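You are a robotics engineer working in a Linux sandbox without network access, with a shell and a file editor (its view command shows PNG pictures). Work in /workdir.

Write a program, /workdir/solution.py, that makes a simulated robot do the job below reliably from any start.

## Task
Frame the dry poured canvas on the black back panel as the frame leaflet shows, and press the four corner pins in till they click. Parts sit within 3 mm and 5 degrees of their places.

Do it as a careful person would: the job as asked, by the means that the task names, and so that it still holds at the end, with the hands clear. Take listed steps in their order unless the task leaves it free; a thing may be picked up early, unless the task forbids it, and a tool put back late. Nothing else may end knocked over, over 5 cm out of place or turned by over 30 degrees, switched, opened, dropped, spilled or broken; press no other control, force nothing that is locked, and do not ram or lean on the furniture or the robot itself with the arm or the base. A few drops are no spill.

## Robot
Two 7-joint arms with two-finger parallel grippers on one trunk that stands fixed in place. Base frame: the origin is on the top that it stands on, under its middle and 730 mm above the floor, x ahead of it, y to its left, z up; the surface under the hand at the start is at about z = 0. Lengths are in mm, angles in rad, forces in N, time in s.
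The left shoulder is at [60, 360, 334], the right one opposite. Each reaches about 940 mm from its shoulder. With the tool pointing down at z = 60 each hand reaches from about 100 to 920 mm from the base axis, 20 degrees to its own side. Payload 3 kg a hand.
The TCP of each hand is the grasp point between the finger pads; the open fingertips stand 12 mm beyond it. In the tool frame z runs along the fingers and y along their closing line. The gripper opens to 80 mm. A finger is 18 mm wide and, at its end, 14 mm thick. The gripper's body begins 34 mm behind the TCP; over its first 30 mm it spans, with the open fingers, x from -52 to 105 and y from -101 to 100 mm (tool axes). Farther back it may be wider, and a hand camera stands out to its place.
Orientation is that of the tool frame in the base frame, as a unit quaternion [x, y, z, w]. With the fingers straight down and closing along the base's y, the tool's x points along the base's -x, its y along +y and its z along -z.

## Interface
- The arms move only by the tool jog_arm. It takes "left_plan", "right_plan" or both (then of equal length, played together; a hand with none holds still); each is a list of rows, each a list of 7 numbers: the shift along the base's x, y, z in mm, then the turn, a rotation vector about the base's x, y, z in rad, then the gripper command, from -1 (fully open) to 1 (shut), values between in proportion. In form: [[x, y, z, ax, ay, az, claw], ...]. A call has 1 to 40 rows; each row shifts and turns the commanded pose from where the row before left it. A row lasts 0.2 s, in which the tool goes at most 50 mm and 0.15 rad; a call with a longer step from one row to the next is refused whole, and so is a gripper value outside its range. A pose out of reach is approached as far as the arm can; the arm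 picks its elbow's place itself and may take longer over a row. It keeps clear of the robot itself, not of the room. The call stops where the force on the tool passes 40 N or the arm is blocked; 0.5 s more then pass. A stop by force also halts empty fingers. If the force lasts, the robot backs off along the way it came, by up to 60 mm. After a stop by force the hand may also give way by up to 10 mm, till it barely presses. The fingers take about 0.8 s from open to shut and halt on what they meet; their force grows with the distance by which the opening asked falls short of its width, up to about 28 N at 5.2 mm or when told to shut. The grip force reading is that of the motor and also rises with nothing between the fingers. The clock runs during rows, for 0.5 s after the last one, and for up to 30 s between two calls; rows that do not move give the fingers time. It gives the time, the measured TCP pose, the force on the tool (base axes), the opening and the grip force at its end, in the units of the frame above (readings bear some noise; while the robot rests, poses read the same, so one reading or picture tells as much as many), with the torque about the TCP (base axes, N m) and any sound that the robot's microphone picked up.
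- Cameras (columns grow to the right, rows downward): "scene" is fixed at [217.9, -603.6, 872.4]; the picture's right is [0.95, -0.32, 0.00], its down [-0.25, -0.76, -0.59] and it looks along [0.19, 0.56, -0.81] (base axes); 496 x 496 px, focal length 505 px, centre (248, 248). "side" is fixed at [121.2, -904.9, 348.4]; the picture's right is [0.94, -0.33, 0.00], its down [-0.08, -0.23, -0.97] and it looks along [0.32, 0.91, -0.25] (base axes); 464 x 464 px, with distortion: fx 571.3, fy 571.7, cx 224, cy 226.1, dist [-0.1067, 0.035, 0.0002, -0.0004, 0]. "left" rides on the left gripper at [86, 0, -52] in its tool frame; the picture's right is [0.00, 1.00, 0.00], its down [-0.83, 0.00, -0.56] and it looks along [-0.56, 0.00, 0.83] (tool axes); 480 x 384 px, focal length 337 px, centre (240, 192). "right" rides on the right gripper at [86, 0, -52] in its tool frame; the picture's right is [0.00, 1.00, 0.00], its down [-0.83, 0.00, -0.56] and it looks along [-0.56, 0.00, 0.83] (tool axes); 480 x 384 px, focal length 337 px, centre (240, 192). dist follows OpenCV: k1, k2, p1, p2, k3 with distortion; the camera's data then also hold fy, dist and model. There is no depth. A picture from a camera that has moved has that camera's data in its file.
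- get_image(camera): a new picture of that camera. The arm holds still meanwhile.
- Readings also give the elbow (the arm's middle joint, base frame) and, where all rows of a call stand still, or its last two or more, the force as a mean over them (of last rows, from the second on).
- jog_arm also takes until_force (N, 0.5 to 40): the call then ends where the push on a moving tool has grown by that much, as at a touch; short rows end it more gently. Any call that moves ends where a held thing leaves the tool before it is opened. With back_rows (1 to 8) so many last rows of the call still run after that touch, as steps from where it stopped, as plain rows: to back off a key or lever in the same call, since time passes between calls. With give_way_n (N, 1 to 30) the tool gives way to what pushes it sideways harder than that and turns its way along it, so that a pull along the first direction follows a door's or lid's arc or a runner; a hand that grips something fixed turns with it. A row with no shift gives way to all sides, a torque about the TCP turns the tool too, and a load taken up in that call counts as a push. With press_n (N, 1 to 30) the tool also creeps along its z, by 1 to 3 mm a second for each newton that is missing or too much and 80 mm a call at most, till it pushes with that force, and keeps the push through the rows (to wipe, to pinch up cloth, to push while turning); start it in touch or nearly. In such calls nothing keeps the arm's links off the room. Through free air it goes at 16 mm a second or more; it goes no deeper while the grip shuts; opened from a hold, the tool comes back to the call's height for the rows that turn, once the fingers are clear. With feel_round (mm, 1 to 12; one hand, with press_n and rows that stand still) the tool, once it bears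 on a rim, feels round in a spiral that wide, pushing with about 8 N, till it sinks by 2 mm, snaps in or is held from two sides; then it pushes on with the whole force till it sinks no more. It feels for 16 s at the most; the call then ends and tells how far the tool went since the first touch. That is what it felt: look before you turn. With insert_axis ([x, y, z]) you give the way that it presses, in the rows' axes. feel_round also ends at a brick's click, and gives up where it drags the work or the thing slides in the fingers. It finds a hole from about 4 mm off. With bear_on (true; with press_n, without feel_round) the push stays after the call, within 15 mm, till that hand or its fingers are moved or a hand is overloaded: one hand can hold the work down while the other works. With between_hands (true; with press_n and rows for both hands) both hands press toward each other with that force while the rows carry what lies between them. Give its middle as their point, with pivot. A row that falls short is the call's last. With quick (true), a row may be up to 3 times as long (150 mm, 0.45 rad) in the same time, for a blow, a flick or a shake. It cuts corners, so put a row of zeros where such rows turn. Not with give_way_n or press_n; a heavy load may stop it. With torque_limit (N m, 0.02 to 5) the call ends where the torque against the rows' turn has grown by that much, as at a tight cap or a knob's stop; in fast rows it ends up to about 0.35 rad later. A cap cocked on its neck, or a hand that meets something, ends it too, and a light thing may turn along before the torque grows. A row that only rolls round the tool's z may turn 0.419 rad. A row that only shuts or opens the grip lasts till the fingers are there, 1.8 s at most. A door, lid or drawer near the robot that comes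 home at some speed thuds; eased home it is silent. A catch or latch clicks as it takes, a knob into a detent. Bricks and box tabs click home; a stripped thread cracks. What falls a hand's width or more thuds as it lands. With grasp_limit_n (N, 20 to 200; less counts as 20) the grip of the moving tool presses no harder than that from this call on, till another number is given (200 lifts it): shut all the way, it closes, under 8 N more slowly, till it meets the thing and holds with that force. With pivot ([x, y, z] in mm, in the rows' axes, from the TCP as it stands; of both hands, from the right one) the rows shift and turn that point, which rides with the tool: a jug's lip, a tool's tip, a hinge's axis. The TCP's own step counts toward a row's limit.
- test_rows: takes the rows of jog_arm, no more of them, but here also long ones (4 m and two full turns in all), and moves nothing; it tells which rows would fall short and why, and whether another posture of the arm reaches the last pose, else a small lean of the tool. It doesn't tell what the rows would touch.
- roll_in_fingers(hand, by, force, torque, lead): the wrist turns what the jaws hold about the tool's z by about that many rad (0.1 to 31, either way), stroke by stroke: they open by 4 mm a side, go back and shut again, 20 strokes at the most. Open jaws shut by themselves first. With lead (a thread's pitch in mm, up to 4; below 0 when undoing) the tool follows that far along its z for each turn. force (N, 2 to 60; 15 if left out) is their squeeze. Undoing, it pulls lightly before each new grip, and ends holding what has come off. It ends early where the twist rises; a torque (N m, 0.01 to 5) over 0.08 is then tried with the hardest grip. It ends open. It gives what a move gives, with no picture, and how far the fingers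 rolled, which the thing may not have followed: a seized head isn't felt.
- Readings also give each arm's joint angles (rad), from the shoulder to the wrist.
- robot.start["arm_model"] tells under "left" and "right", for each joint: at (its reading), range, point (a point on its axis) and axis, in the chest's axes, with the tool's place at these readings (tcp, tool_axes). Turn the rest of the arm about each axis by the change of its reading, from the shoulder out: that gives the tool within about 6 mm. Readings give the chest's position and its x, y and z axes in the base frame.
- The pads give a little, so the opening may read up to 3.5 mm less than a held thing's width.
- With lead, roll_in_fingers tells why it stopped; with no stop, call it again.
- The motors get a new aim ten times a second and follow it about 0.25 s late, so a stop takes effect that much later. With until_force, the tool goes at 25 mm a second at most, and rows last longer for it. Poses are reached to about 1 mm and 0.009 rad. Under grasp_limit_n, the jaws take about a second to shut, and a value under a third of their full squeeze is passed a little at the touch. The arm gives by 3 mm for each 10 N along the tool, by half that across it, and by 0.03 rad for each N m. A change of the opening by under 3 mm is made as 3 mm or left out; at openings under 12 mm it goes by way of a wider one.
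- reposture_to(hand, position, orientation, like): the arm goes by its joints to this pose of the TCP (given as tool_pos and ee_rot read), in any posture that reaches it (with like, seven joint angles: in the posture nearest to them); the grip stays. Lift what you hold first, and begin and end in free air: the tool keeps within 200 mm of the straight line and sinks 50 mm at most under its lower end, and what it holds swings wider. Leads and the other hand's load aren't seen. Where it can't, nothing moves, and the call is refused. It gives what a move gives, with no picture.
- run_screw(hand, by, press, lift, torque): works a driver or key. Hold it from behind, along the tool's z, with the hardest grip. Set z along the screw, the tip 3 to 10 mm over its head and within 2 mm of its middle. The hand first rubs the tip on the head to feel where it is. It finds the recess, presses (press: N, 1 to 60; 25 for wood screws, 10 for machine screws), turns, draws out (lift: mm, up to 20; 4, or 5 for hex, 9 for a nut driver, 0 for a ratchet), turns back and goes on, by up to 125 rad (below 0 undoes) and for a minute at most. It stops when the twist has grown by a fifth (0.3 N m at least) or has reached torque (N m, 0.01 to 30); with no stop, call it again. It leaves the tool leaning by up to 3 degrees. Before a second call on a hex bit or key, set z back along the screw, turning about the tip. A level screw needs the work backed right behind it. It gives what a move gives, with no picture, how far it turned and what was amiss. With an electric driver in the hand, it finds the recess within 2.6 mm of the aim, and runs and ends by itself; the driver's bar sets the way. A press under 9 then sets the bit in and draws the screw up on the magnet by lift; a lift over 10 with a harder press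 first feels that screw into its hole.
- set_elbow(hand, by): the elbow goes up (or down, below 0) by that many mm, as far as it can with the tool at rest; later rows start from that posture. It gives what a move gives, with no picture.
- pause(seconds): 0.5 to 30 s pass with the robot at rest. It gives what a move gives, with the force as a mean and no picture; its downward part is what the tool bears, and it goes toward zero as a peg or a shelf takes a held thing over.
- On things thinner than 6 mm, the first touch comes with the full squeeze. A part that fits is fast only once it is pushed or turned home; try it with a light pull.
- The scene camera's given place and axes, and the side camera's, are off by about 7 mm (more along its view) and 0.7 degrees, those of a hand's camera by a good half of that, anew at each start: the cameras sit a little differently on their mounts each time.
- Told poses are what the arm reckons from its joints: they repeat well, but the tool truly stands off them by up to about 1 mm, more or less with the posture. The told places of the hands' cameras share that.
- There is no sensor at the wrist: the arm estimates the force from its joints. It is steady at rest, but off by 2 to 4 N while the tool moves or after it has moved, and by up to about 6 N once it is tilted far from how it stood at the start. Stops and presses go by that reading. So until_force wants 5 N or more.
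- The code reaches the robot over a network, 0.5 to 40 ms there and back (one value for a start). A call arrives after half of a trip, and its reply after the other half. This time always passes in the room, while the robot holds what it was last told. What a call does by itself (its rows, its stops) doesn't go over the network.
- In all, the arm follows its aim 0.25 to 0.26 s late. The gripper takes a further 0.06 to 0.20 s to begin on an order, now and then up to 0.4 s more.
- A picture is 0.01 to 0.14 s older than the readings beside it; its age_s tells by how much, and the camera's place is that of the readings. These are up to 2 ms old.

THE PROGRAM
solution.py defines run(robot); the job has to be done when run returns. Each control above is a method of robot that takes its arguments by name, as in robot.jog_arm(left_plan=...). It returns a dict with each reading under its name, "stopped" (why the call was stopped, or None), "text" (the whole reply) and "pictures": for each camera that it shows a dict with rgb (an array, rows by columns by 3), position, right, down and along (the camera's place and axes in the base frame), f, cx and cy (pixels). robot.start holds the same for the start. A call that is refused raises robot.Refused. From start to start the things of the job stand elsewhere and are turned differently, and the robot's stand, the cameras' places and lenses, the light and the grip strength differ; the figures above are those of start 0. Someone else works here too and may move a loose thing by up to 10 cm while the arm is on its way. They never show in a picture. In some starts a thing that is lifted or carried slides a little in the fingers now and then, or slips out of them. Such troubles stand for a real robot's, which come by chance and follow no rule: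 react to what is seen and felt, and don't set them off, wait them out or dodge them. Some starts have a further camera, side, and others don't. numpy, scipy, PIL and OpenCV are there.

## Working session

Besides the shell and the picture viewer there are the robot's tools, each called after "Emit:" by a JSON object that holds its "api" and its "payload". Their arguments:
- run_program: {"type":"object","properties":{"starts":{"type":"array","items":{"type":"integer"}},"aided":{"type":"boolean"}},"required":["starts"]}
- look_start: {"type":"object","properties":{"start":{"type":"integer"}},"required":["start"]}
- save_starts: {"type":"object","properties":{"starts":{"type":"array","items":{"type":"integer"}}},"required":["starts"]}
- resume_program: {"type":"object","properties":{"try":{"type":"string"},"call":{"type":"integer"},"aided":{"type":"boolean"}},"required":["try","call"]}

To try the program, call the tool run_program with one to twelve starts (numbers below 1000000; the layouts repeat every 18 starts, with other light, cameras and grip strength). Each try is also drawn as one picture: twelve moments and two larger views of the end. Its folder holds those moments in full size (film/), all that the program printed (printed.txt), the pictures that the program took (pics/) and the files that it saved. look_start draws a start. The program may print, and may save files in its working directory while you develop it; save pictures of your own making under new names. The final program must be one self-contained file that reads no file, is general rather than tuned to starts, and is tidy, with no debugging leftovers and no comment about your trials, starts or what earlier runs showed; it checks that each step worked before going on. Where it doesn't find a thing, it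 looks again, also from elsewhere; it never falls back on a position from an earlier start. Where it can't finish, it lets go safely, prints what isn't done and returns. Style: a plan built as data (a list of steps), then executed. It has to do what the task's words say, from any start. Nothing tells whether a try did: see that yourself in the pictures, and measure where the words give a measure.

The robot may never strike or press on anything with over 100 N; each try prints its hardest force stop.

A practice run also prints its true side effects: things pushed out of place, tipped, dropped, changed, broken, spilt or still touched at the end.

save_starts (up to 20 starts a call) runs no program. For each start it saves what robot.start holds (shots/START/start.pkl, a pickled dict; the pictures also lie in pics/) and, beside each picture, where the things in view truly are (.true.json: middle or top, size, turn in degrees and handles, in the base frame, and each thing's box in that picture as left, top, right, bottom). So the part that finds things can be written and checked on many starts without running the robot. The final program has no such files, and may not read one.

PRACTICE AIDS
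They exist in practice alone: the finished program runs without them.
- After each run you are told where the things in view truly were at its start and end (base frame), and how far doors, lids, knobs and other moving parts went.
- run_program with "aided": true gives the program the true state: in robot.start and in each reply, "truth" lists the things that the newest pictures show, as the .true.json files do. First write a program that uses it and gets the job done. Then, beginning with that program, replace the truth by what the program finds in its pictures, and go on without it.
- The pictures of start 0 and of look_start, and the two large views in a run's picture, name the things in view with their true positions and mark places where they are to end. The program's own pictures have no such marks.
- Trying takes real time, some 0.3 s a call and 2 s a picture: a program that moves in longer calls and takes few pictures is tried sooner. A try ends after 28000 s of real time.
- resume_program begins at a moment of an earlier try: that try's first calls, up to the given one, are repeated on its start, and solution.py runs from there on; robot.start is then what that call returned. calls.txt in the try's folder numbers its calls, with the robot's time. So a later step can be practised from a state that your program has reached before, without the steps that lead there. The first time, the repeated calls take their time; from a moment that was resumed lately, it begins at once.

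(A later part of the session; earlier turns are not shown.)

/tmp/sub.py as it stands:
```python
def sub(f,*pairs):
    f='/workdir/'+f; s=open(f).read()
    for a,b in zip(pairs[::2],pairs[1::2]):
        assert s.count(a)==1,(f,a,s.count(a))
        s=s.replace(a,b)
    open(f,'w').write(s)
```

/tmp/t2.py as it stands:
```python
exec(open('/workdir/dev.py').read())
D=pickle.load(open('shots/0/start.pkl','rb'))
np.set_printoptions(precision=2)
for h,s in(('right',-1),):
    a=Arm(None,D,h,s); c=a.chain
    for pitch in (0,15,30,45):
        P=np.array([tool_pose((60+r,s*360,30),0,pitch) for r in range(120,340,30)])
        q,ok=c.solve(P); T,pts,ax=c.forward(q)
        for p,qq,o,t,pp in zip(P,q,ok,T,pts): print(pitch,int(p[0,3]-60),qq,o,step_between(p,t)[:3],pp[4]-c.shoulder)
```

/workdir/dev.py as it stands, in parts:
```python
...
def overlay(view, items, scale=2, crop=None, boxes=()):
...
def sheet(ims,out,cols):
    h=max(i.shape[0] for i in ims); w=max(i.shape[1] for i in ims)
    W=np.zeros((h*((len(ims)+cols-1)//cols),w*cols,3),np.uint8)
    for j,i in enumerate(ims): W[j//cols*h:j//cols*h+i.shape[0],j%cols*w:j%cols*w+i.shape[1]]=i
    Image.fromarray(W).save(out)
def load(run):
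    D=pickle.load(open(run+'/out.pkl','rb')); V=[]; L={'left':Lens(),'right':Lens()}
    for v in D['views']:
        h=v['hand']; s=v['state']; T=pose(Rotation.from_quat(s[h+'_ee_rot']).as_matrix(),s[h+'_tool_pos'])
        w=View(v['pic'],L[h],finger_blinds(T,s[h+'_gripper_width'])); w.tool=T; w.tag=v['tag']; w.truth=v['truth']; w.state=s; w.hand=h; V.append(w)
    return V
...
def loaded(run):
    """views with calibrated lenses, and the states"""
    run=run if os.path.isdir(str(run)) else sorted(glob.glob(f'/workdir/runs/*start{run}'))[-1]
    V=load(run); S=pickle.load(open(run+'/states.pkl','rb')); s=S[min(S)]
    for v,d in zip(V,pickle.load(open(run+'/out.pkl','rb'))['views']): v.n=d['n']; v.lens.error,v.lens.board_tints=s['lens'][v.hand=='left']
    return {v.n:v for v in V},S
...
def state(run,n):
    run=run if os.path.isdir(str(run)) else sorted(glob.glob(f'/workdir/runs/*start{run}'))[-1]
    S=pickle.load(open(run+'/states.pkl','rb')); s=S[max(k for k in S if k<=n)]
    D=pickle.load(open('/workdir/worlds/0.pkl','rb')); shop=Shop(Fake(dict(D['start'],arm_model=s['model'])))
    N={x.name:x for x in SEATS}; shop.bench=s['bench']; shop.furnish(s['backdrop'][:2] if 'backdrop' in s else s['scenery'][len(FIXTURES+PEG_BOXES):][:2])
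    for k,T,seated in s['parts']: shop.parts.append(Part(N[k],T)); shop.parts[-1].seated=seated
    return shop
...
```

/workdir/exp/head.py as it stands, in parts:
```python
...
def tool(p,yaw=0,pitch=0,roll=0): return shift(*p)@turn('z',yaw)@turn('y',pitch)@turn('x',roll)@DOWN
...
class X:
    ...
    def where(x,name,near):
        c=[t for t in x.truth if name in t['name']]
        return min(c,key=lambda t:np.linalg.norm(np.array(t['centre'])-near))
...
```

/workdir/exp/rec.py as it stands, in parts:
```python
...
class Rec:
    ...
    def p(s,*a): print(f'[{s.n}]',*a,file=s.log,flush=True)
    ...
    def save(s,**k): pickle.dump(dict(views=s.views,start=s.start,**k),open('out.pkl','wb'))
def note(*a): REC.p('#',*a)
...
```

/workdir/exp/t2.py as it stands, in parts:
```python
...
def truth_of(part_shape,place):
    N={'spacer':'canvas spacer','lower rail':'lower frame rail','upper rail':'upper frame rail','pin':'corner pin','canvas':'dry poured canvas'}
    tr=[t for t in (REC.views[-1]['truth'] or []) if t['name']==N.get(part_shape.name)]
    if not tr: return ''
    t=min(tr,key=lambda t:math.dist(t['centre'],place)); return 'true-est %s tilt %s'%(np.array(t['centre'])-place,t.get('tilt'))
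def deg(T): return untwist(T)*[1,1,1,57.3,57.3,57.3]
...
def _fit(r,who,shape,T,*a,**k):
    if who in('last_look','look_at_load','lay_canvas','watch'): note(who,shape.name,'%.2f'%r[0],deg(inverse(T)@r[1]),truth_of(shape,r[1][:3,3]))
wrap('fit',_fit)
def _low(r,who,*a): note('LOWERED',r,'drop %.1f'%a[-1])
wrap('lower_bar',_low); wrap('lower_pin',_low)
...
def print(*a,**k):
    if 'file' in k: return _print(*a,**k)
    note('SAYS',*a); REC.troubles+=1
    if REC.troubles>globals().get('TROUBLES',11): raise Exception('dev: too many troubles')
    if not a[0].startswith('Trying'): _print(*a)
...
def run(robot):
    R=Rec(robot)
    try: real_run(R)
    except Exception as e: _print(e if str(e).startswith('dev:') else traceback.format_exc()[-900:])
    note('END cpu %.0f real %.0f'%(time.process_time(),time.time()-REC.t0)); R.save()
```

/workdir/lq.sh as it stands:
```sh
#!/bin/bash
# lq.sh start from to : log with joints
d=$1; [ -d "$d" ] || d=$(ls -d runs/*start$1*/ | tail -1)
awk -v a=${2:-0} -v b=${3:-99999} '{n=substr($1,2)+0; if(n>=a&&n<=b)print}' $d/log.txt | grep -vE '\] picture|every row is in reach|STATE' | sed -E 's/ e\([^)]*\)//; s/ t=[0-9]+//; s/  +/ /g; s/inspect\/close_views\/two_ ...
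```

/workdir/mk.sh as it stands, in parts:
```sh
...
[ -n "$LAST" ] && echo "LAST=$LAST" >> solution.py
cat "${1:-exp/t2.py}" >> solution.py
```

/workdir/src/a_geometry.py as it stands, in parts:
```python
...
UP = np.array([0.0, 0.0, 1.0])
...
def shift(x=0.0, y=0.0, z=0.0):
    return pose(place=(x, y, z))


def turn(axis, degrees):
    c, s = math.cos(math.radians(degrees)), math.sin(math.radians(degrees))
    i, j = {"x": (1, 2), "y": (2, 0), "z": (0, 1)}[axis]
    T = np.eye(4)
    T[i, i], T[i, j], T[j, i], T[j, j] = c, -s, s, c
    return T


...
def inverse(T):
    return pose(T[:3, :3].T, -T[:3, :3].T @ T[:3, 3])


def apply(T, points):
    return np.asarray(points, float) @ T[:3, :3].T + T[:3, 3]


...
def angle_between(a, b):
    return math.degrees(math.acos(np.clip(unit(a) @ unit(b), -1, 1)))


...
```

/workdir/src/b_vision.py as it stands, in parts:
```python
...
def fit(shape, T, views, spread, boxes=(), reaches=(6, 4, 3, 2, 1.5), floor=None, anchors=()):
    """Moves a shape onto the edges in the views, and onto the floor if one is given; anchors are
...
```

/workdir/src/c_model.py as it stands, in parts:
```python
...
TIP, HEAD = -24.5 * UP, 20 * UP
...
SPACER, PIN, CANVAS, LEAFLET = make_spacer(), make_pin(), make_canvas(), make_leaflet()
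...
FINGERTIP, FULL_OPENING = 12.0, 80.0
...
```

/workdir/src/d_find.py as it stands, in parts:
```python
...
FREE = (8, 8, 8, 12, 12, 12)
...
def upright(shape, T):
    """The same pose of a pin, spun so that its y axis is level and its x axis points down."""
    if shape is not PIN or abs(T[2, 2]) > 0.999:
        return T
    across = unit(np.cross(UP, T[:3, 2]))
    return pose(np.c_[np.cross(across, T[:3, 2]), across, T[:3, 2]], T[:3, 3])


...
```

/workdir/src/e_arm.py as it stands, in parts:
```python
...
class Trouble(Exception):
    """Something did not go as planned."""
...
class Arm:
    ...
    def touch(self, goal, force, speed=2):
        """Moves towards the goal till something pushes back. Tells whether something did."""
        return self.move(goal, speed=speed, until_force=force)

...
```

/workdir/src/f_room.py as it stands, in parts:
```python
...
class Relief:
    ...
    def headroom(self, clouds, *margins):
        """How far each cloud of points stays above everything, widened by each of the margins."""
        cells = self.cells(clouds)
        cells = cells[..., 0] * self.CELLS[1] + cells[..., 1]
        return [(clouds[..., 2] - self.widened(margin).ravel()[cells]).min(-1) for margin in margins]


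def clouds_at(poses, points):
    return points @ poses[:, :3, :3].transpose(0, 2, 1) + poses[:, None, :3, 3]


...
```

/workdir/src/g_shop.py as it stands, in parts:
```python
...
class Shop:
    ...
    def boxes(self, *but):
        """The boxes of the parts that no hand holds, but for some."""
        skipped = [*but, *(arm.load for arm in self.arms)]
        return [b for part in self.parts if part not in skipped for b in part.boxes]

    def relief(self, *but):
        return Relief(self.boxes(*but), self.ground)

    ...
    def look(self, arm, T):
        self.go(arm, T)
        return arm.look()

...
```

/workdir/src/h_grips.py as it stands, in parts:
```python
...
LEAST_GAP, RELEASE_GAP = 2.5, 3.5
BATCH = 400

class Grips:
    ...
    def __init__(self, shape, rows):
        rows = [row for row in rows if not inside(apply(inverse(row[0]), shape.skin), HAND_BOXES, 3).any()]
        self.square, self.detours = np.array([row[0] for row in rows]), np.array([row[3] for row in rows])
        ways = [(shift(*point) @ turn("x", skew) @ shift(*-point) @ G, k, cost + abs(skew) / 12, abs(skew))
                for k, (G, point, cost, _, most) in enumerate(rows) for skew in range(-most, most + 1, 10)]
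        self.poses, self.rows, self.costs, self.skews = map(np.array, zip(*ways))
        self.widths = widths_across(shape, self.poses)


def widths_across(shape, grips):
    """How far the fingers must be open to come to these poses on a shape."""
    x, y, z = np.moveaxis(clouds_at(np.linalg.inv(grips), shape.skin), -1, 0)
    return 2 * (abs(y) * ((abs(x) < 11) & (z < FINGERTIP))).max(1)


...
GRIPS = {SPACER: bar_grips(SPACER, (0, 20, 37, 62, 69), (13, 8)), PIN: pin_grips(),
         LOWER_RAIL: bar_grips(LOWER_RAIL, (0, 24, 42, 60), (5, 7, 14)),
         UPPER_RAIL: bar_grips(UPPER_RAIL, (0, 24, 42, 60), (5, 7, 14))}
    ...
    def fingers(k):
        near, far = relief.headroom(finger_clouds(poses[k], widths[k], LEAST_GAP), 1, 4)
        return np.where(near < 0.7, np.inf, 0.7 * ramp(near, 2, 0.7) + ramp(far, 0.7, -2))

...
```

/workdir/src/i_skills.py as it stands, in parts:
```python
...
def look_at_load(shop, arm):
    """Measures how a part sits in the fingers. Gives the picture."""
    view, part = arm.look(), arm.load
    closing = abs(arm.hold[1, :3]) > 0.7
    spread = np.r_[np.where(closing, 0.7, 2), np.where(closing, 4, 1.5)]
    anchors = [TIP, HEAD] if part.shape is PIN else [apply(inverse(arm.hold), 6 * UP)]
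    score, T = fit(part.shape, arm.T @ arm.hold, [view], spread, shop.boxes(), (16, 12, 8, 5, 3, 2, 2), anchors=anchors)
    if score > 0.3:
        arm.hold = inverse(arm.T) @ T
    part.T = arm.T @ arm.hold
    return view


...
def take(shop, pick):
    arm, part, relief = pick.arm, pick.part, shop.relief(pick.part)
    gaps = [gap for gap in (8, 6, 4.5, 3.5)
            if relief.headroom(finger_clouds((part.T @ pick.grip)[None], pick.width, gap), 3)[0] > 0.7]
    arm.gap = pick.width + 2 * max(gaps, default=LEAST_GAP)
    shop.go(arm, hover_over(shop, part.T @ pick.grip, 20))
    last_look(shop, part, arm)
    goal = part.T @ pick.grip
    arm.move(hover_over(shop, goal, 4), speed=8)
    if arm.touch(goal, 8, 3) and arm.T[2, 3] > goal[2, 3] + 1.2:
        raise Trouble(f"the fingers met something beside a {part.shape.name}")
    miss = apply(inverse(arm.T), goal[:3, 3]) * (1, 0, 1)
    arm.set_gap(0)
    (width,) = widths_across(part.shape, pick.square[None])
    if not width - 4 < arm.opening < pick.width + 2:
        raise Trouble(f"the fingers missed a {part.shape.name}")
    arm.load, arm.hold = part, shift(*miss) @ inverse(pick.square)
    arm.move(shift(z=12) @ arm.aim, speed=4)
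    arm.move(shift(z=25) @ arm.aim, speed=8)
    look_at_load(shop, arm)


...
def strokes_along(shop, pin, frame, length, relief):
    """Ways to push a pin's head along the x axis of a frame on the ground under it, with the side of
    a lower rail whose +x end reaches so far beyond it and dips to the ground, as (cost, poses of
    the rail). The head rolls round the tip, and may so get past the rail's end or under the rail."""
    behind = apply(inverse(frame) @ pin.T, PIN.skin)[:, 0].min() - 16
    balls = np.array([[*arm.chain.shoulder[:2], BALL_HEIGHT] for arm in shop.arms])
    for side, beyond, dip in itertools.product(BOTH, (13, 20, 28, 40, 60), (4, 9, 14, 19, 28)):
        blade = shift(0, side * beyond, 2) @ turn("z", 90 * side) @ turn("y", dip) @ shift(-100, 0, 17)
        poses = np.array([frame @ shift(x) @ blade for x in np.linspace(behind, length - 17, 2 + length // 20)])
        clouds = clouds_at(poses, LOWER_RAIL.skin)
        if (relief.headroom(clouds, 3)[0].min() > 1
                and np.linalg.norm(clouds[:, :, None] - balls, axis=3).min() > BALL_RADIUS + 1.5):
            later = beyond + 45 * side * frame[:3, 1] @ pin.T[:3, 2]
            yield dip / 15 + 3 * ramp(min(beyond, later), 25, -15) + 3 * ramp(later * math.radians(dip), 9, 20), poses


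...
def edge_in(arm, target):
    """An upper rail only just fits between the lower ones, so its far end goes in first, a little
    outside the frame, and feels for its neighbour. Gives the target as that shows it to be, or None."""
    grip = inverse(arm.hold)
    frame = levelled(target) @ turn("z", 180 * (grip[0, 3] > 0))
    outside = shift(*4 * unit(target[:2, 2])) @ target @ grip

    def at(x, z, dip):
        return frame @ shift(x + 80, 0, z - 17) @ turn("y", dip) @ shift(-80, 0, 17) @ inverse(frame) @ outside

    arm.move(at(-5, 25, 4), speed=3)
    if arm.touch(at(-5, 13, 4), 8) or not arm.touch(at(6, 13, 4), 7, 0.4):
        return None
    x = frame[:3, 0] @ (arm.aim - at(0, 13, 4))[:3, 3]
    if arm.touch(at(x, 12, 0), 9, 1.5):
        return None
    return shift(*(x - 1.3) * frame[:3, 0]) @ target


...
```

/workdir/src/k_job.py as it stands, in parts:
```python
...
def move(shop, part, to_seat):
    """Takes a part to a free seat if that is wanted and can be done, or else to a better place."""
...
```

```bash
cd /workdir && W=220 ./lq.sh 191 634 662; W=220 ./lq.sh 191 680 690;  W=220 ./lq.sh 191 742 756
```

```text
[635] rep insp/pass_to/swing L0 p(319.5 162.1 102.6) F(1.8 0.5 0.4) w79.7 q(0.6 -0.0 0.1 2.8 -0.2 0.6 -3.4) 
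[636] jog insp/pass_to L1 p(319.7 162.8 103.0) F(2.0 -0.6 -0.3) w79.7 q(0.6 -0.0 0.1 2.8 -0.2 0.6 -3.4) 
[637] # inspect pin 0.77 [ -0.2 0.7 -2.3 0.5 -0.4 -15.1] te[-0.3 -0.3 -0.5] tilt 83 at [ 0.7 202.3 17.5] misfit 163.1
[638] # PICK pin [ 0.7 202.3 17.5] L2.6(l32 k0 d1.2)
[639] jog take/set_gap L3 p(319.6 162.7 102.9) F(2.0 -0.7 -0.2) w30.7 q(0.6 -0.0 0.1 2.8 -0.2 0.6 -3.4) 
[640] jog take/pass_to L1 p(319.3 163.2 128.0) F(0.8 0.1 0.1) w30.7 q(0.6 -0.1 0.1 2.8 -0.1 0.7 -3.4) 
[641] rep take/pass_to/swing L0 p(302.6 181.0 63.1) F(2.4 -0.5 -0.1) w30.7 q(0.7 0.1 -0.0 2.8 -0.6 0.6 -0.3) 
[642] jog take/pass_to L1 p(303.7 181.5 62.2) F(0.0 -0.7 -1.0) w30.7 q(0.7 0.1 -0.0 2.8 -0.6 0.6 -0.3) 
[643] # last_look pin 0.69 [ 0. -0.2 0.6 0.2 0. 0. ] te[-0.1 0.2 -0.6] tilt 83
[644] jog take L2 p(303.3 181.1 46.8) F(1.2 -0.5 -0.2) w30.7 q(0.7 0.2 -0.0 2.8 -0.6 0.6 -0.3) 
[645] jog take/touch {'until_force': 8} L6 p(303.3 181.2 30.4) F(1.6 -0.8 -0.4) w30.7 q(0.7 0.2 -0.0 2.8 -0.7 0.5 -0.2) 
[646] jog take/set_gap L3 p(303.3 181.2 30.3) F(1.6 -0.8 -0.4) w13.4 q(0.7 0.2 -0.0 2.8 -0.7 0.5 -0.2) 
[647] jog take L4 p(303.4 181.4 42.2) F(1.5 -0.8 -1.7) w13.4 q(0.7 0.2 -0.0 2.8 -0.7 0.6 -0.3) 
[648] jog take L4 p(303.0 181.0 67.1) F(1.3 -0.3 -1.7) w13.4 q(0.7 0.1 0.0 2.8 -0.6 0.6 -0.3) 
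[649] # look_at_load pin 0.65 [-0. -0.7 0. -0.2 -0. 0. ] te[ 0.3 0.5 -0.3] tilt 84
[651] rep seat/pass_to/swing L0 p(301.6 186.9 74.1) F(1.6 0.1 0.3) w13.4 q(0.6 0.1 0.0 2.7 0.1 0.8 -1.1) 
[652] rep seat/pass_to/swing L0 p(318.1 146.4 95.5) F(0.9 0.5 2.0) w13.1 q(0.4 0.1 0.1 2.7 0.7 0.9 -1.9) 
[653] rep seat/pass_to/swing L0 p(396.2 98.6 144.4) F(0.5 0.9 1.9) w13.1 q(0.3 0.1 0.1 2.6 1.4 1.0 -2.7) 
[654] jog seat/pass_to L1 p(395.1 98.4 144.2) F(0.2 0.1 4.3) w13.1 q(0.3 0.1 0.1 2.6 1.4 1.0 -2.7) 
[655] jog seat/pass_to L2 p(394.4 98.5 119.5) F(0.8 0.0 3.4) w13.1 q(0.3 0.2 0.1 2.6 1.4 1.0 -2.7) 
[656] # look_at_load pin 0.17 [ 0.3 0.9 -1.3 2.9 0.7 0. ] te[-0.8 -7.1 -1.2] tilt 14
[658] jog seat/lower_pin/feel_in/feel_in L10 p(394.7 98.3 102.0) F(0.0 0.8 4.3) w13.1 q(0.3 0.3 0.1 2.6 1.5 1.0 -2.8) 
[659] jog seat/lower_pin/feel_in/feel_in/touch {'until_force': 6} L11 p(395.0 98.5 101.1) F(0.5 0.1 4.8) w13.1 q(0.3 0.3 0.1 2.6 1.5 1.0 -2.8) stopped in row 4: TOUCH
[660] jog seat/lower_pin/feel_in/feel_in L2 p(395.9 99.4 102.3) F(0.5 -0.3 2.8) w13.1 q(0.3 0.3 0.1 2.6 1.4 1.0 -2.8) 
[661] jog seat/lower_pin/feel_in/feel_in/touch {'until_force': 6} L11 p(396.3 99.6 101.1) F(1.2 0.0 3.8) w13.1 q(0.3 0.3 0.1 2.6 1.4 1.0 -2.8) stopped in row 4: TOUCH
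[662] jog seat/lower_pin/feel_in/feel_in L3 p(393.6 96.7 102.8) F(0.2 -0.5 2.4) w13.1 q(0.3 0.3 0.1 2.6 1.5 1.0 -2.8) 
[680] jog seat/lower_pin/feel_in/feel_in L6 p(395.2 104.4 102.6) F(1.0 -1.5 2.8) w13.1 q(0.3 0.3 0.1 2.6 1.4 1.0 -2.8) 
[681] jog seat/lower_pin/feel_in/feel_in/touch {'until_force': 6} L11 p(395.4 104.3 100.9) F(1.2 -0.3 4.9) w13.1 q(0.3 0.3 0.1 2.6 1.4 1.0 -2.8) stopped in row 4: TOUCH
[681] # FELT pin False [41.6, 41.6, 41.6, 41.5, 41.7, 41.6, 41.6, 41.6, 41.7, 41.4, 41.6, 41.4] end [-0.1 5.8 41.4] depth 30.0
[681] # LOWERED False drop 14.4
[682] jog seat L6 p(394.9 103.6 116.1) F(1.4 -1.1 0.8) w13.1 q(0.3 0.2 0.1 2.6 1.4 1.0 -2.7) 
[683] # look_at_load pin 0.21 [ 0.3 0.3 -1.2 2. 0.6 0. ] te[-0.8 -7.4 -1. ] tilt 14
[685] jog seat/pass_to L2 p(394.4 103.7 140.9) F(0.2 -0.7 3.1) w13.1 q(0.3 0.1 0.1 2.6 1.4 1.0 -2.7) 
[686] jog seat/pass_to L2 p(395.4 98.5 119.4) F(0.4 -0.1 4.8) w13.1 q(0.3 0.2 0.1 2.6 1.4 1.0 -2.7) 
[687] # look_at_load pin 0.11 [ 0.2 0.2 -0.9 1.6 0.5 0. ] te[-1.2 -7.4 -1.6] tilt 14
[689] jog seat/lower_pin/feel_in/feel_in L10 p(394.6 98.7 102.5) F(1.0 -0.8 4.0) w13.1 q(0.3 0.3 0.1 2.6 1.4 1.0 -2.8) 
[690] jog seat/lower_pin/feel_in/feel_in/touch {'until_force': 6} L11 p(394.9 98.8 101.1) F(2.4 -0.6 4.8) w13.1 q(0.3 0.3 0.1 2.6 1.4 1.0 -2.8) stopped in row 4: TOUCH
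[742] jog take L4 p(379.1 189.7 40.8) F(1.0 -0.1 1.4) w13.1 q(0.3 0.3 0.0 2.6 0.8 0.7 0.4) 
[743] jog take L4 p(378.6 189.7 65.0) F(1.7 -0.2 1.4) w13.1 q(0.3 0.2 0.0 2.6 0.8 0.8 0.4) 
[744] # look_at_load pin 0.78 [ 0. 0.4 0. -1.2 -0. 0. ] te[ 0.5 -0.3 -0.4] tilt 84
[745] test seat/best_landing/within_reach/reaches/verdict left hand would fall short: row 4, 5 (row 4: the arm would meet the robot's body; short by 32.0 mm and 0.489 rad; another posture of the arm reaches the last pose
[745] reposture_to seat/pass_to/swing REFUSED it found no way there; nothing moved [219. 92. 151.] [ 0.7 -0.1 0. 2.8 0.9 1.1 -2.7]
[747] jog seat/pass_to/swing L40 p(230.9 96.5 145.0) F(0.8 -0.2 3.5) w13.1 q(0.4 -0.1 0.3 2.8 0.9 1.1 -2.5) 
[748] jog seat/pass_to/swing L3 p(218.2 92.0 150.5) F(1.9 -0.8 3.6) w13.1 q(0.4 -0.1 0.3 2.8 1.0 1.1 -2.7) 
[749] jog seat/pass_to L1 p(218.5 92.0 150.5) F(1.9 -0.7 3.7) w13.1 q(0.4 -0.1 0.3 2.8 1.0 1.1 -2.7) 
[750] jog seat/pass_to L2 p(218.8 92.9 125.7) F(-0.1 -0.6 5.6) w13.1 q(0.4 0.0 0.3 2.8 1.0 1.1 -2.8) 
[751] # look_at_load pin 0.49 [ 0. -1.7 0. 0.3 -0. -0. ] te[ 0.3 -0.6 -0.6] tilt 0
[753] jog seat/lower_pin/feel_in/feel_in L10 p(219.3 90.4 108.8) F(0.6 -0.5 5.4) w13.1 q(0.4 0.1 0.3 2.8 1.0 1.0 -2.8) 
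[754] jog seat/lower_pin/feel_in/feel_in/touch {'until_force': 6} L11 p(219.8 90.4 95.7) F(0.6 -0.8 4.8) w13.1 q(0.4 0.1 0.3 2.7 1.0 1.0 -2.8) 
[754] # FELT pin True [] end [ 0.3 -0.4 30.1] depth 30.0
[755] jog seat/lower_pin/touch {'until_force': 14} L13 p(219.3 90.7 80.0) F(0.7 -0.9 1.1) w13.1 q(0.4 0.2 0.3 2.7 1.0 0.9 -2.9) stopped in row 11: TOUCH
[755] # LOWERED True drop 4.8
[756] jog seat/let_go/set_gap L3 p(219.4 90.5 81.1) F(0.4 -0.6 4.6) w21.1 q(0.4 0.2 0.3 2.7 1.0 0.9 -2.9) 
```

```bash
cd /workdir && W=200 ./lq.sh 195 445 468; W=200 ./lq.sh 185 700 723
```

```text
[445] rep seat/pass_to/swing L0 p(394.0 -148.4 126.2) F(0.2 0.2 -1.8) w19.8 q(0.9 0.6 0.1 1.8 0.0 1.1 -2.1) 
[446] jog seat/pass_to L1 p(395.1 -148.4 126.0) F(-0.4 -0.4 -1.8) w19.8 q(0.9 0.6 0.1 1.8 0.0 1.1 -2.1) 
[447] jog seat/pass_to L2 p(394.3 -148.8 101.0) F(-1.1 1.3 -1.1) w19.8 q(0.9 0.6 0.1 1.8 0.0 1.0 -2.1) 
[448] # look_at_load upper rail 0.48 [ 0.5 0.4 -0.9 -0.7 -1. -0.1] te[0.6 0.7 2.2] tilt 10
[450] jog seat/lower_bar/edge_in L3 p(396.5 -153.5 95.0) F(-0.6 0.7 -1.4) w19.8 q(1.0 0.6 0.0 1.8 -0.0 1.0 -2.1) 
[451] jog seat/lower_bar/edge_in/touch {'until_force': 8} L7 p(396.7 -153.7 83.5) F(-0.2 -0.3 -1.0) w19.8 q(1.0 0.7 0.0 1.8 -0.0 1.0 -2.1) 
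[452] jog seat/lower_bar/edge_in/touch {'until_force': 7} L28 p(386.2 -153.2 83.9) F(3.3 -1.3 -1.3) w19.8 q(1.0 0.6 0.0 1.8 -0.0 1.0 -2.1) 
[452] # EDGE None
[452] # LOWERED False drop 1.9
[453] jog seat L6 p(385.0 -153.8 98.7) F(-0.7 0.4 -2.1) w19.8 q(1.0 0.6 0.1 1.8 -0.0 1.0 -2.1) 
[454] # look_at_load upper rail 0.50 [ 0.9 0.2 -1.9 0.8 -1.7 0.1] te[ 0.6 -0. 3.1] tilt 12
[456] jog seat/pass_to L4 p(384.5 -153.2 148.2) F(-0.5 0.4 -3.5) w19.8 q(1.0 0.5 0.0 1.8 -0.0 1.1 -2.1) 
[457] rep seat/pass_to/swing L0 p(313.5 -151.4 181.8) F(-1.9 -0.2 -0.5) w19.8 q(1.2 0.3 -0.0 2.0 -0.3 0.9 1.4) 
[458] jog seat/pass_to L1 p(313.7 -150.1 181.4) F(-2.1 -0.2 -0.4) w19.8 q(1.2 0.3 -0.0 2.1 -0.3 0.9 1.4) 
[459] rep seat/pass_to/swing L0 p(313.6 -151.1 102.1) F(0.2 -0.8 -2.8) w19.8 q(1.2 0.5 0.0 2.1 -0.4 0.8 1.5) 
[460] jog seat/pass_to L1 p(313.3 -150.8 101.2) F(-0.3 -1.0 -3.3) w19.8 q(1.2 0.5 0.0 2.1 -0.4 0.8 1.5) 
[461] # look_at_load upper rail 0.78 [-0.8 0.4 2.1 -0.2 1.4 0.4] te[-1.1 -0.2 1.1] tilt 11
[463] jog seat/lower_bar/edge_in L4 p(312.0 -153.7 94.6) F(-1.0 1.2 -1.8) w19.8 q(1.1 0.5 0.1 2.0 -0.3 0.8 1.4) 
[464] jog seat/lower_bar/edge_in/touch {'until_force': 8} L7 p(311.7 -153.8 83.3) F(-1.0 -0.4 -1.4) w19.8 q(1.1 0.5 0.1 2.0 -0.3 0.8 1.4) 
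[465] jog seat/lower_bar/edge_in/touch {'until_force': 7} L28 p(319.3 -154.1 82.9) F(-3.1 0.0 -0.9) w19.8 q(1.1 0.5 0.1 2.0 -0.3 0.8 1.4) stopped in row 25: TOUCH
[466] jog seat/lower_bar/edge_in/touch {'until_force': 9} L7 p(316.2 -153.6 74.2) F(-1.6 -0.9 -1.2) w19.8 q(1.1 0.5 0.0 2.0 -0.4 0.7 1.4) 
[466] # EDGE [1.4 0. 0. ]
[467] jog seat/lower_bar/feel_in/feel_in L4 p(315.4 -149.9 73.5) F(-0.7 -1.1 -1.5) w19.8 q(1.1 0.5 0.0 2.0 -0.4 0.7 1.4) 
[468] jog seat/lower_bar/feel_in/feel_in/touch {'until_force': 9} L8 p(315.1 -150.4 65.4) F(-0.1 -1.1 -1.8) w19.8 q(1.1 0.5 0.0 2.0 -0.4 0.7 1.5) 
[468] # FELT upper rail True [] end [ 0.3 -0.6 3.6] depth 3.0
[700] jog seat/pass_to L1 p(377.5 -148.0 150.7) F(2.7 1.1 -1.7) w19.8 q(0.9 0.6 0.1 1.7 0.1 1.2 -2.2) 
[701] jog seat/pass_to L4 p(377.6 -147.3 100.5) F(0.5 0.9 -2.4) w19.8 q(0.9 0.6 0.1 1.7 0.1 1.1 -2.2) 
[702] # look_at_load upper rail 0.69 [ 1.3 0.7 -2.2 0.4 -3.2 -0.5] te[-0.8 0.7 0. ] tilt 12
[704] jog seat/lower_bar/edge_in L3 p(379.6 -151.9 94.2) F(2.0 1.2 1.2) w19.8 q(0.9 0.7 0.1 1.7 0.1 1.1 -2.2) 
[705] jog seat/lower_bar/edge_in/touch {'until_force': 8} L7 p(379.3 -151.6 82.9) F(2.0 1.8 -0.8) w19.8 q(0.9 0.7 0.1 1.7 0.1 1.1 -2.2) 
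[706] jog seat/lower_bar/edge_in/touch {'until_force': 7} L28 p(371.9 -151.4 84.4) F(8.0 1.0 -0.1) w19.8 q(0.9 0.7 0.1 1.7 0.1 1.1 -2.2) 
[706] # EDGE None
[706] # LOWERED False drop 3.0
[707] jog seat L6 p(368.2 -152.4 98.1) F(0.4 1.0 -0.8) w19.8 q(0.9 0.6 0.0 1.7 0.1 1.1 -2.2) 
[708] # look_at_load upper rail 0.27 [-0.5 -0.5 1.6 0.5 0.4 0.4] te[ 1. 1.2 -3.7] tilt 14
[710] rep seat/pass_to/swing L0 p(368.4 -152.3 177.1) F(0.8 0.8 -0.5) w19.8 q(0.9 0.5 0.1 1.7 0.1 1.2 -2.2) 
[711] jog seat/pass_to L1 p(368.5 -152.5 177.0) F(0.9 0.7 -0.4) w19.8 q(0.9 0.5 0.1 1.7 0.1 1.2 -2.2) 
[712] rep seat/pass_to/swing L0 p(328.6 -149.9 180.5) F(-1.5 0.6 -0.8) w19.8 q(1.2 0.3 0.0 2.1 -0.6 0.9 1.5) 
[713] jog seat/pass_to L1 p(329.8 -149.9 180.5) F(-0.5 0.0 0.1) w19.8 q(1.2 0.3 0.0 2.1 -0.5 0.9 1.5) 
[714] rep seat/pass_to/swing L0 p(328.9 -150.5 100.8) F(1.0 1.6 -0.2) w19.8 q(1.2 0.5 -0.0 2.1 -0.6 0.7 1.6) 
[715] jog seat/pass_to L1 p(328.7 -148.8 101.1) F(2.8 1.3 -1.4) w19.8 q(1.2 0.5 -0.0 2.1 -0.6 0.7 1.6) 
[716] # look_at_load upper rail 0.39 [ 2. 0.7 -3.9 -0.2 -3.9 -0.3] te[ 1.1 -0.8 1.9] tilt 12
[718] jog seat/lower_bar/edge_in L3 p(328.0 -152.7 96.4) F(0.6 2.2 -1.6) w19.8 q(1.2 0.5 -0.0 2.1 -0.6 0.7 1.6) 
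[719] jog seat/lower_bar/edge_in/touch {'until_force': 8} L7 p(328.1 -152.8 84.3) F(0.2 0.4 -1.4) w19.8 q(1.2 0.5 -0.0 2.1 -0.6 0.7 1.6) 
[720] jog seat/lower_bar/edge_in/touch {'until_force': 7} L28 p(334.4 -153.2 85.2) F(-1.8 0.1 0.2) w19.8 q(1.2 0.5 -0.0 2.1 -0.6 0.7 1.6) stopped in row 22: TOUCH
[721] jog seat/lower_bar/edge_in/touch {'until_force': 9} L6 p(331.2 -152.5 75.8) F(-2.3 0.1 -0.7) w19.8 q(1.2 0.5 -0.1 2.1 -0.7 0.7 1.7) 
[721] # EDGE [0.6 0. 0. ]
[722] jog seat/lower_bar/feel_in/feel_in L4 p(330.4 -149.3 76.2) F(0.1 -0.8 -1.5) w19.8 q(1.2 0.5 -0.1 2.1 -0.7 0.7 1.7) 
[723] jog seat/lower_bar/feel_in/feel_in/touch {'until_force': 9} L8 p(329.9 -149.4 67.7) F(0.5 -2.2 -0.1) w19.8 q(1.2 0.5 -0.1 2.1 -0.7 0.7 1.8) 
[723] # FELT upper rail True [] end [0.1 0.1 3.6] depth 3.0
```

```bash
cd /workdir && cat > /tmp/e.py <<'E'
exec(open('/tmp/sub.py').read())
sub('src/i_skills.py',
'''        if (relief.headroom(clouds, 3)[0].min() > 1
''','''        if (beyond * math.radians(dip) < 8 and relief.headroom(clouds, 3)[0].min() > 1
''',
'''    (width,) = widths_across(part.shape, pick.square[None])
''','''    (width,) = widths_across(part.shape, pick.square[None], -2)
''',
'''    arm.load, arm.hold = part, shift(*miss) @ inverse(pick.square)
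    arm.move(shift(z=12) @ arm.aim, speed=4)
''','''    if arm.touch(shift(z=12) @ arm.aim, 18, 4):
        raise Trouble(f"a {part.shape.name} is caught on something")
    arm.load, arm.hold = part, shift(*miss) @ inverse(pick.square)
''',
'''    arm.move(at(-5, 25, 4), speed=3)
    if arm.touch(at(-5, 13, 4), 8) or not arm.touch(at(6, 13, 4), 7, 0.4):
        return None
    x = frame[:3, 0] @ (arm.aim - at(0, 13, 4))[:3, 3]
''','''    arm.move(at(-5, 24, 6), speed=3)
    if arm.touch(at(-5, 10.5, 6), 8) or not arm.touch(at(8, 10.5, 6), 7, 0.4):
        return None
    x = frame[:3, 0] @ (arm.aim - at(0, 10.5, 6))[:3, 3] + 0.4
''')
sub('src/h_grips.py',
'''        self.poses, self.rows, self.costs, self.skews = map(np.array, zip(*ways))
''','''        ways = [way for way in ways if widths_across(shape, way[0][None])[0] < FULL_OPENING - 17]
        self.poses, self.rows, self.costs, self.skews = map(np.array, zip(*ways))
''',
'''def widths_across(shape, grips):
    """How far the fingers must be open to come to these poses on a shape."""
    x, y, z = np.moveaxis(clouds_at(np.linalg.inv(grips), shape.skin), -1, 0)
    return 2 * (abs(y) * ((abs(x) < 11) & (z < FINGERTIP))).max(1)''','''def widths_across(shape, grips, margin=2):
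    """How far the fingers, wider by the margin, must be open to come to these poses on a shape."""
    x, y, z = np.moveaxis(clouds_at(np.linalg.inv(grips), shape.skin), -1, 0)
    return 2 * (abs(y) * ((abs(x) < 9 + margin) & (z < FINGERTIP))).max(1)''')
E
python3 /tmp/e.py; cat > /tmp/w.py <<'E'
exec(open('/workdir/dev.py').read())
for s,g in GRIPS.items():
    w=widths_across(s,g.square,-2); w2=widths_across(s,g.square)
    print(s.name,len(g.poses),sorted(collections.Counter(zip(w.round(),w2.round())).items()), g.widths.max())
E
time python3 /tmp/w.py | sed 's/np.float64//g'
```

```text
spacer 6300 [(((16.0), (16.0)), 176), (((16.0), (34.0)), 32), (((20.0), (20.0)), 228), (((25.0), (25.0)), 264)] 43.400776527581826
pin 1652 [(((5.0), (6.0)), 10), (((6.0), (6.0)), 27), (((6.0), (13.0)), 2), (((6.0), (15.0)), 4), (((9.0), (9.0)), 54), (((13.0), (13.0)), 2), (((13.0), (15.0)), 6), (((15.0), (15.0)), 199)] 60.44107812048681
lower rail 7398 [(((20.0), (20.0)), 282), (((34.0), (34.0)), 540)] 48.54307740507414
upper rail 7290 [(((20.0), (20.0)), 270), (((34.0), (34.0)), 540)] 48.54307740507415
real	0m7.542s
user	0m5.200s
sys	0m2.418s
```

```bash
cd /workdir && cat > /tmp/e.py <<'E'
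exec(open('/tmp/sub.py').read())
sub('src/h_grips.py',
'''        ways = [way for way in ways if widths_across(shape, way[0][None])[0] < FULL_OPENING - 17]
        self.poses, self.rows, self.costs, self.skews = map(np.array, zip(*ways))
        self.widths = widths_across(shape, self.poses)
''','''        columns = [np.array(column) for column in zip(*ways)]
        widths = widths_across(shape, columns[0])
        self.poses, self.rows, self.costs, self.skews, self.widths = (a[widths < WIDEST] for a in (*columns, widths))
''','BATCH = 400','WIDEST = 60.0\nBATCH = 400')
E
python3 /tmp/e.py; cat > /tmp/l1.py <<'E'
exec(open('/workdir/dev.py').read())
V,S=loaded('runs/035_start191'); shop=state('runs/035_start191',640)
pin=min((p for p in shop.parts if p.shape is PIN),key=lambda p:math.dist(apply(inverse(shop.bench),p.place),(0,200,17)))
v=V[637]; sc,T=fit(PIN,pin.T,[V[n] for n in V if 630<=n<=637],FREE); T=upright(PIN,T)
v=V[649]; T=shift(*(v.tool[:3,3]-(303.3,181.2,30.3)))@T
def anch(T): return [TIP,HEAD]
hold=inverse(v.tool)@T; closing=abs(hold[1,:3])>0.7; spread=np.r_[np.where(closing,0.7,2),np.where(closing,4,1.5)]
shop.parts.remove(pin)
sc,T=fit(PIN,T,[v],spread,shop.boxes(),(16,12,8,5,3,2,2),anchors=[TIP,HEAD]); hold=inverse(v.tool)@T; print(sc,apply(hold,TIP),apply(hold,HEAD))
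ims=[overlay(v,[(PIN,T)],3,(500,500))]
for n in (656,687):
    v=V[n]; tr=min((t for t in v.truth if t['name']=='corner pin'),key=lambda t:math.dist(t['centre'],v.tool[:3,3])); best=None
    print(n,'true centre in tool',apply(inverse(v.tool),tr['centre']),'held',hold[:3,3])
    for a in (0,-6,6,-12,12,-18,18,-26,26):
        H=shift(*apply(hold,HEAD))@turn('y',a)@shift(*-apply(hold,HEAD))@hold
        sc,T=fit(PIN,v.tool@H,[v],spread,shop.boxes(),(16,12,8,5,3,2,2),anchors=[TIP,HEAD])
        print('  ',a,'%.2f'%sc,np.array(tr['centre'])-T[:3,3],'tilt %.0f'%angle_between(T[:3,2],UP))
        if best is None or sc>best[0]: best=(sc,T)
    ims+=[overlay(v,[(PIN,v.tool@hold)],3,(500,500)),overlay(v,[(PIN,best[1])],3,(500,500))]
sheet(ims[:3],'v/a.png',3)
E
rm -f v/a.png; python3 /tmp/l1.py
```

```text
0.6257862187747438 [32.4 -0.8 32.4] [-5.3 -0.6  8.6]
656 true centre in tool [ 9.7  1.2 27. ] held [11.6 -0.7 19.3]
   0 0.16 [-0.8 -7.3 -1.1] tilt 3
   -6 0.25 [-0.4 -5.2 -1.1] tilt 6
   6 0.22 [-1.2 -9.5 -2.1] tilt 6
   -12 0.28 [ 0.1 -3.  -0.8] tilt 12
   12 0.27 [ -1.6 -11.7  -2.8] tilt 12
   -18 0.40 [ 0.5 -0.7 -0.1] tilt 17
   18 0.25 [ -2.1 -13.7  -3.6] tilt 18
   -26 0.36 [ 1.1  1.8 -1.2] tilt 25
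   26 0.25 [ -2.7 -16.3  -4.9] tilt 25
687 true centre in tool [ 9.5  0.3 27.2] held [11.6 -0.7 19.3]
   0 0.11 [-1.2 -7.6 -1.5] tilt 2
   -6 0.09 [-0.7 -5.5 -1.4] tilt 6
   6 0.13 [-1.5 -9.6 -1.5] tilt 6
   -12 0.13 [-0.2 -3.4 -1.2] tilt 12
   12 0.26 [ -1.8 -11.7  -2. ] tilt 12
   -18 0.51 [ 0.5 -1.1 -0.4] tilt 17
   18 0.16 [ -2.5 -14.   -3.8] tilt 17
   -26 0.38 [ 1.1  1.5 -1.2] tilt 25
   26 0.08 [ -3.  -16.6  -5. ] tilt 25
```

View /workdir/v/a.png

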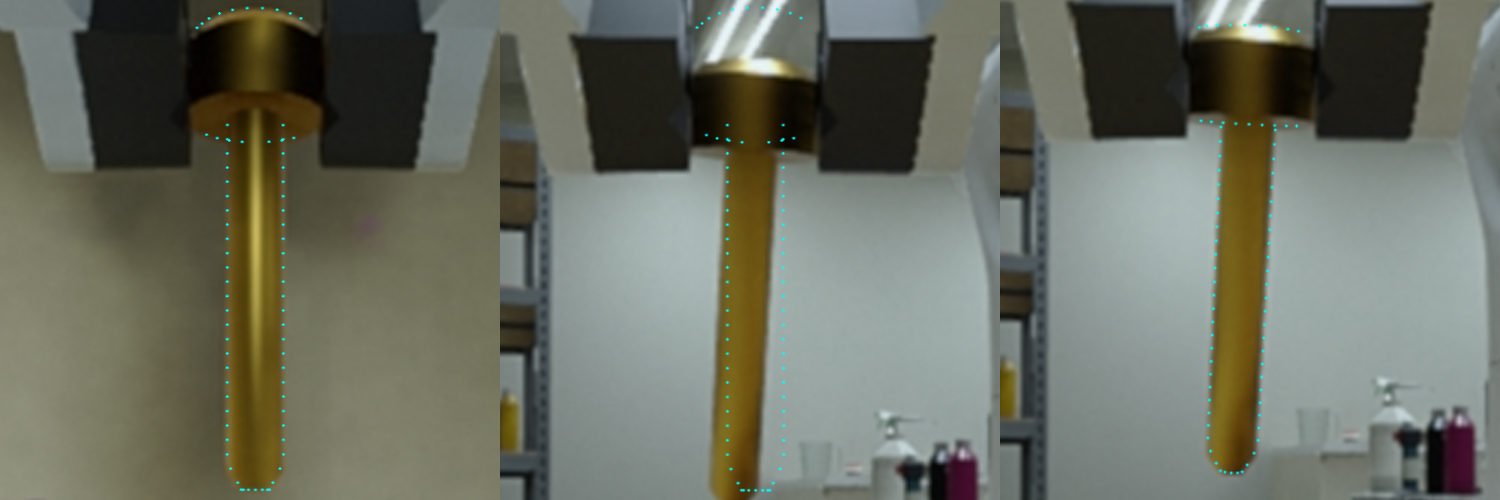

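```bash
cd /workdir && grep -h "look_at_load" runs/03[345]_*/log.txt | grep '# look_at' | sed -E 's/.*look_at_load //; s/true-est//' | python3 -c "
import sys,re,collections
import numpy as np
R=collections.defaultdict(list)
for l in sys.stdin:
    m=re.match(r'([a-z ]+) ([0-9.]+) \[(.*?)\] +\[(.*?)\] tilt (\S+)',l)
    if m: R[m[1]].append((float(m[2]),np.array(m[4].split(),float),m[3]))
for k,v in R.items():
    v.sort(key=lambda t:t[0]); print(k,len(v),np.percentile([t[0] for t in v],[5,10,25,50]).round(2))
    for t in v[:9]: print('    ',t[0],t[1],'|',' '.join(t[2].split()))
"
```

```text
spacer 82 [0.26 0.4  0.5  0.58]
     0.14 [-1.5 -0.  -1. ] | -0.2 -0. 1.4 -0.1 0.9 -0.2
     0.2 [-1.  -0.1  1.8] | 0.1 -0. -1.6 0.4 -1.3 0.1
     0.21 [-0.3  1.1  1.1] | 0.5 0.8 0.6 0.3 0.4 0.2
     0.22 [-0.3  1.5  0.5] | 0.1 -0.1 -0.4 -0.1 -0.1 -0.6
     0.26 [ 0.6 -0.9  1.4] | 0.2 -0.1 -1.8 -0.1 -1.3 -0.5
     0.35 [ 1.4  0.7 -6.6] | -0.6 0.1 -0.6 0.1 -3.1 0.8
     0.35 [ 0.7 -0.3 -1.2] | -0.2 -0.2 1.1 0.1 0.7 -0.6
     0.4 [-0.1 -1.3 -0.5] | -0.4 -0.2 -0.2 -2.6 1.8 0.1
     0.4 [-0.1  0.   1.6] | 0.4 -0.1 -1.3 0.9 -1.3 0.
pin 131 [0.15 0.35 0.56 0.68]
     0.08 [ 4.8 -5.4  2. ] | 0.1 0.1 -0.1 0.3 0. -0.
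     0.08 [ 3.2 -6.1  0.3] | 0.4 -0.2 -0.3 -0.9 0.3 -0.
     0.09 [-5.4  3.1 -0. ] | 0.1 -0.1 -0.1 -1.9 0.4 -0.
     0.1 [ 5.  -3.8  0.2] | 0.5 -0.5 -0.4 -0. 0.4 -0.
     0.11 [4.  4.8 0.4] | 0.3 -0.1 -0.3 -0.1 0.3 0.
     0.11 [-1.2 -7.4 -1.6] | 0.2 0.2 -0.9 1.6 0.5 0.
     0.12 [-3.9  4.2  1.2] | 0.2 0.2 -0.2 -0.4 0.2 0.
     0.17 [-0.8 -7.1 -1.2] | 0.3 0.9 -1.3 2.9 0.7 0.
     0.21 [-0.8 -7.4 -1. ] | 0.3 0.3 -1.2 2. 0.6 0.
lower rail 91 [0.22 0.45 0.47 0.57]
     0.15 [23.6 -0.5 10.4] | -0.1 0.3 -0. -0.3 0.1 0.9
     0.15 [7.8 9.9 7. ] | 0.5 2. -1.4 0.2 -1.9 -2.5
     0.17 [8.3 9.2 7.3] | 0.5 1.4 -1.7 0.9 -2.3 -2.1
     0.19 [ 6.1  1.1 -0.5] | -0.5 -0.7 1.6 -1.6 2.8 0.6
     0.2 [12.4  1.  -9.2] | 0. -0.1 -0.8 0.6 0.8 -0.
     0.23 [ 7.9 10.6  7.3] | 0.5 1.6 -1.7 -0. -2.4 -2.1
     0.39 [6.4 0.8 0.4] | 0.7 -0.2 -3.4 0.9 -1.9 0.4
     0.42 [ 1.5 -0.5 -1.7] | -0.3 0.1 -6.1 0.4 -7.7 -0.2
     0.44 [ 0.3 -0.1 -0.4] | -0.2 0.2 -0. -0.2 0.1 -0.
upper rail 79 [0.28 0.41 0.46 0.61]
     0.13 [ 2.8 -0.8 -2.3] | -0. -0.3 0.5 0.2 -0.6 0.2
     0.21 [ 1.8 -1.3 -0.4] | 1. 1.1 -1.2 0. -2.8 -0.8
     0.21 [ 2.3  0.4 -3.7] | 0.1 -1.1 1.3 0. -2.7 0.7
     0.27 [ 1.   1.2 -3.7] | -0.5 -0.5 1.6 0.5 0.4 0.4
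     0.28 [ 1.5 -0.4 -0.6] | 1.2 -0.6 -1.2 -1.2 -4. 0.2
     0.3 [ 2.3  0.7 -2.5] | 0.5 -1.4 0.2 -0.6 -3.1 0.7
     0.38 [1.6 0.2 0.2] | -0. -0.5 -0. 0.6 0.1 -0.1
     0.39 [ 1.1 -0.8  1.9] | 2. 0.7 -3.9 -0.2 -3.9 -0.3
     0.41 [-0.9  0.6 -0.3] | -0.3 0.2 0.4 -0.2 0.3 -0.
```

```bash
cd /workdir && cat > /tmp/e.py <<'E'
exec(open('/tmp/sub.py').read())
sub('src/i_skills.py',
'''    """Measures how a part sits in the fingers. Gives the picture."""
    view, part = arm.look(), arm.load
''','''    """Measures how a part sits in the fingers, between which it may have slid and swivelled."""
    view, part, boxes = arm.look(), arm.load, shop.boxes()
''',
'''    score, T = fit(part.shape, arm.T @ arm.hold, [view], spread, shop.boxes(), (16, 12, 8, 5, 3, 2, 2), anchors=anchors)
    if score > 0.3:
        arm.hold = inverse(arm.T) @ T
    part.T = arm.T @ arm.hold
    return view
''','''
    def fitted(slide, swivel):
        guess = arm.T @ shift(slide, 0, 6) @ turn("y", swivel) @ shift(z=-6) @ arm.hold
        return fit(part.shape, guess, [view], spread, boxes, (16, 12, 8, 5, 3, 2, 2), anchors=anchors)

    score, T = fitted(0, 0)
    if score < 0.4:
        other = max(itertools.starmap(fitted, itertools.product((-4, 0, 4), range(-24, 25, 6))), key=lambda f: f[0])
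        score, T = other if other[0] > score + 0.12 else (score, T)
    if score > 0.3:
        arm.hold = inverse(arm.T) @ T
    part.T = arm.T @ arm.hold
''')
sub('exp/t2.py',
"""    if who in('last_look','look_at_load','lay_canvas','watch'): note""","""    if who in('last_look','lay_canvas','watch'): note""",
"""def _low(r""","""_lal=look_at_load; LOADS=[]
def look_at_load(shop,arm):
    global fit
    f=fit; got=[]; before=arm.T@arm.hold
    def g(*a,**k): got.append(f(*a,**k)); return got[-1]
    fit=g
    try: _lal(shop,arm)
    finally: fit=f
    LOADS.append((REC.n,arm.load.shape.name,before,arm.load.T))
    note('look_at_load',arm.load.shape.name,'%.2f'%got[0][0]+('/%.2f'%max(x[0] for x in got) if len(got)>1 else ''),deg(inverse(before)@arm.load.T),truth_of(arm.load.shape,arm.load.place))
def _low(r""",
"R.save()","R.save(loads=LOADS)")
E
python3 /tmp/e.py; grep -n "look_at_load" src/*.py | head -20; grep -n "def sampled" -A4 src/b_vision.py
```

```text
src/i_skills.py:114:def look_at_load(shop, arm):
src/i_skills.py:164:    look_at_load(shop, arm)
src/i_skills.py:220:    look_at_load(shop, arm)
src/i_skills.py:300:                look_at_load(shop, arm)
src/i_skills.py:305:                look_at_load(shop, arm)
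src/i_skills.py:364:    look_at_load(shop, giver)
src/i_skills.py:377:    look_at_load(shop, taker)
src/i_skills.py:466:        look_at_load(shop, arm)
src/i_skills.py:473:        look_at_load(shop, arm)
229:def sampled(image, pixels):
230-    """An image's values at a grid of pixels."""
231-    return cv2.remap(image, pixels.astype(np.float32), None, cv2.INTER_LINEAR,
232-                     borderMode=cv2.BORDER_REPLICATE)
233-
```

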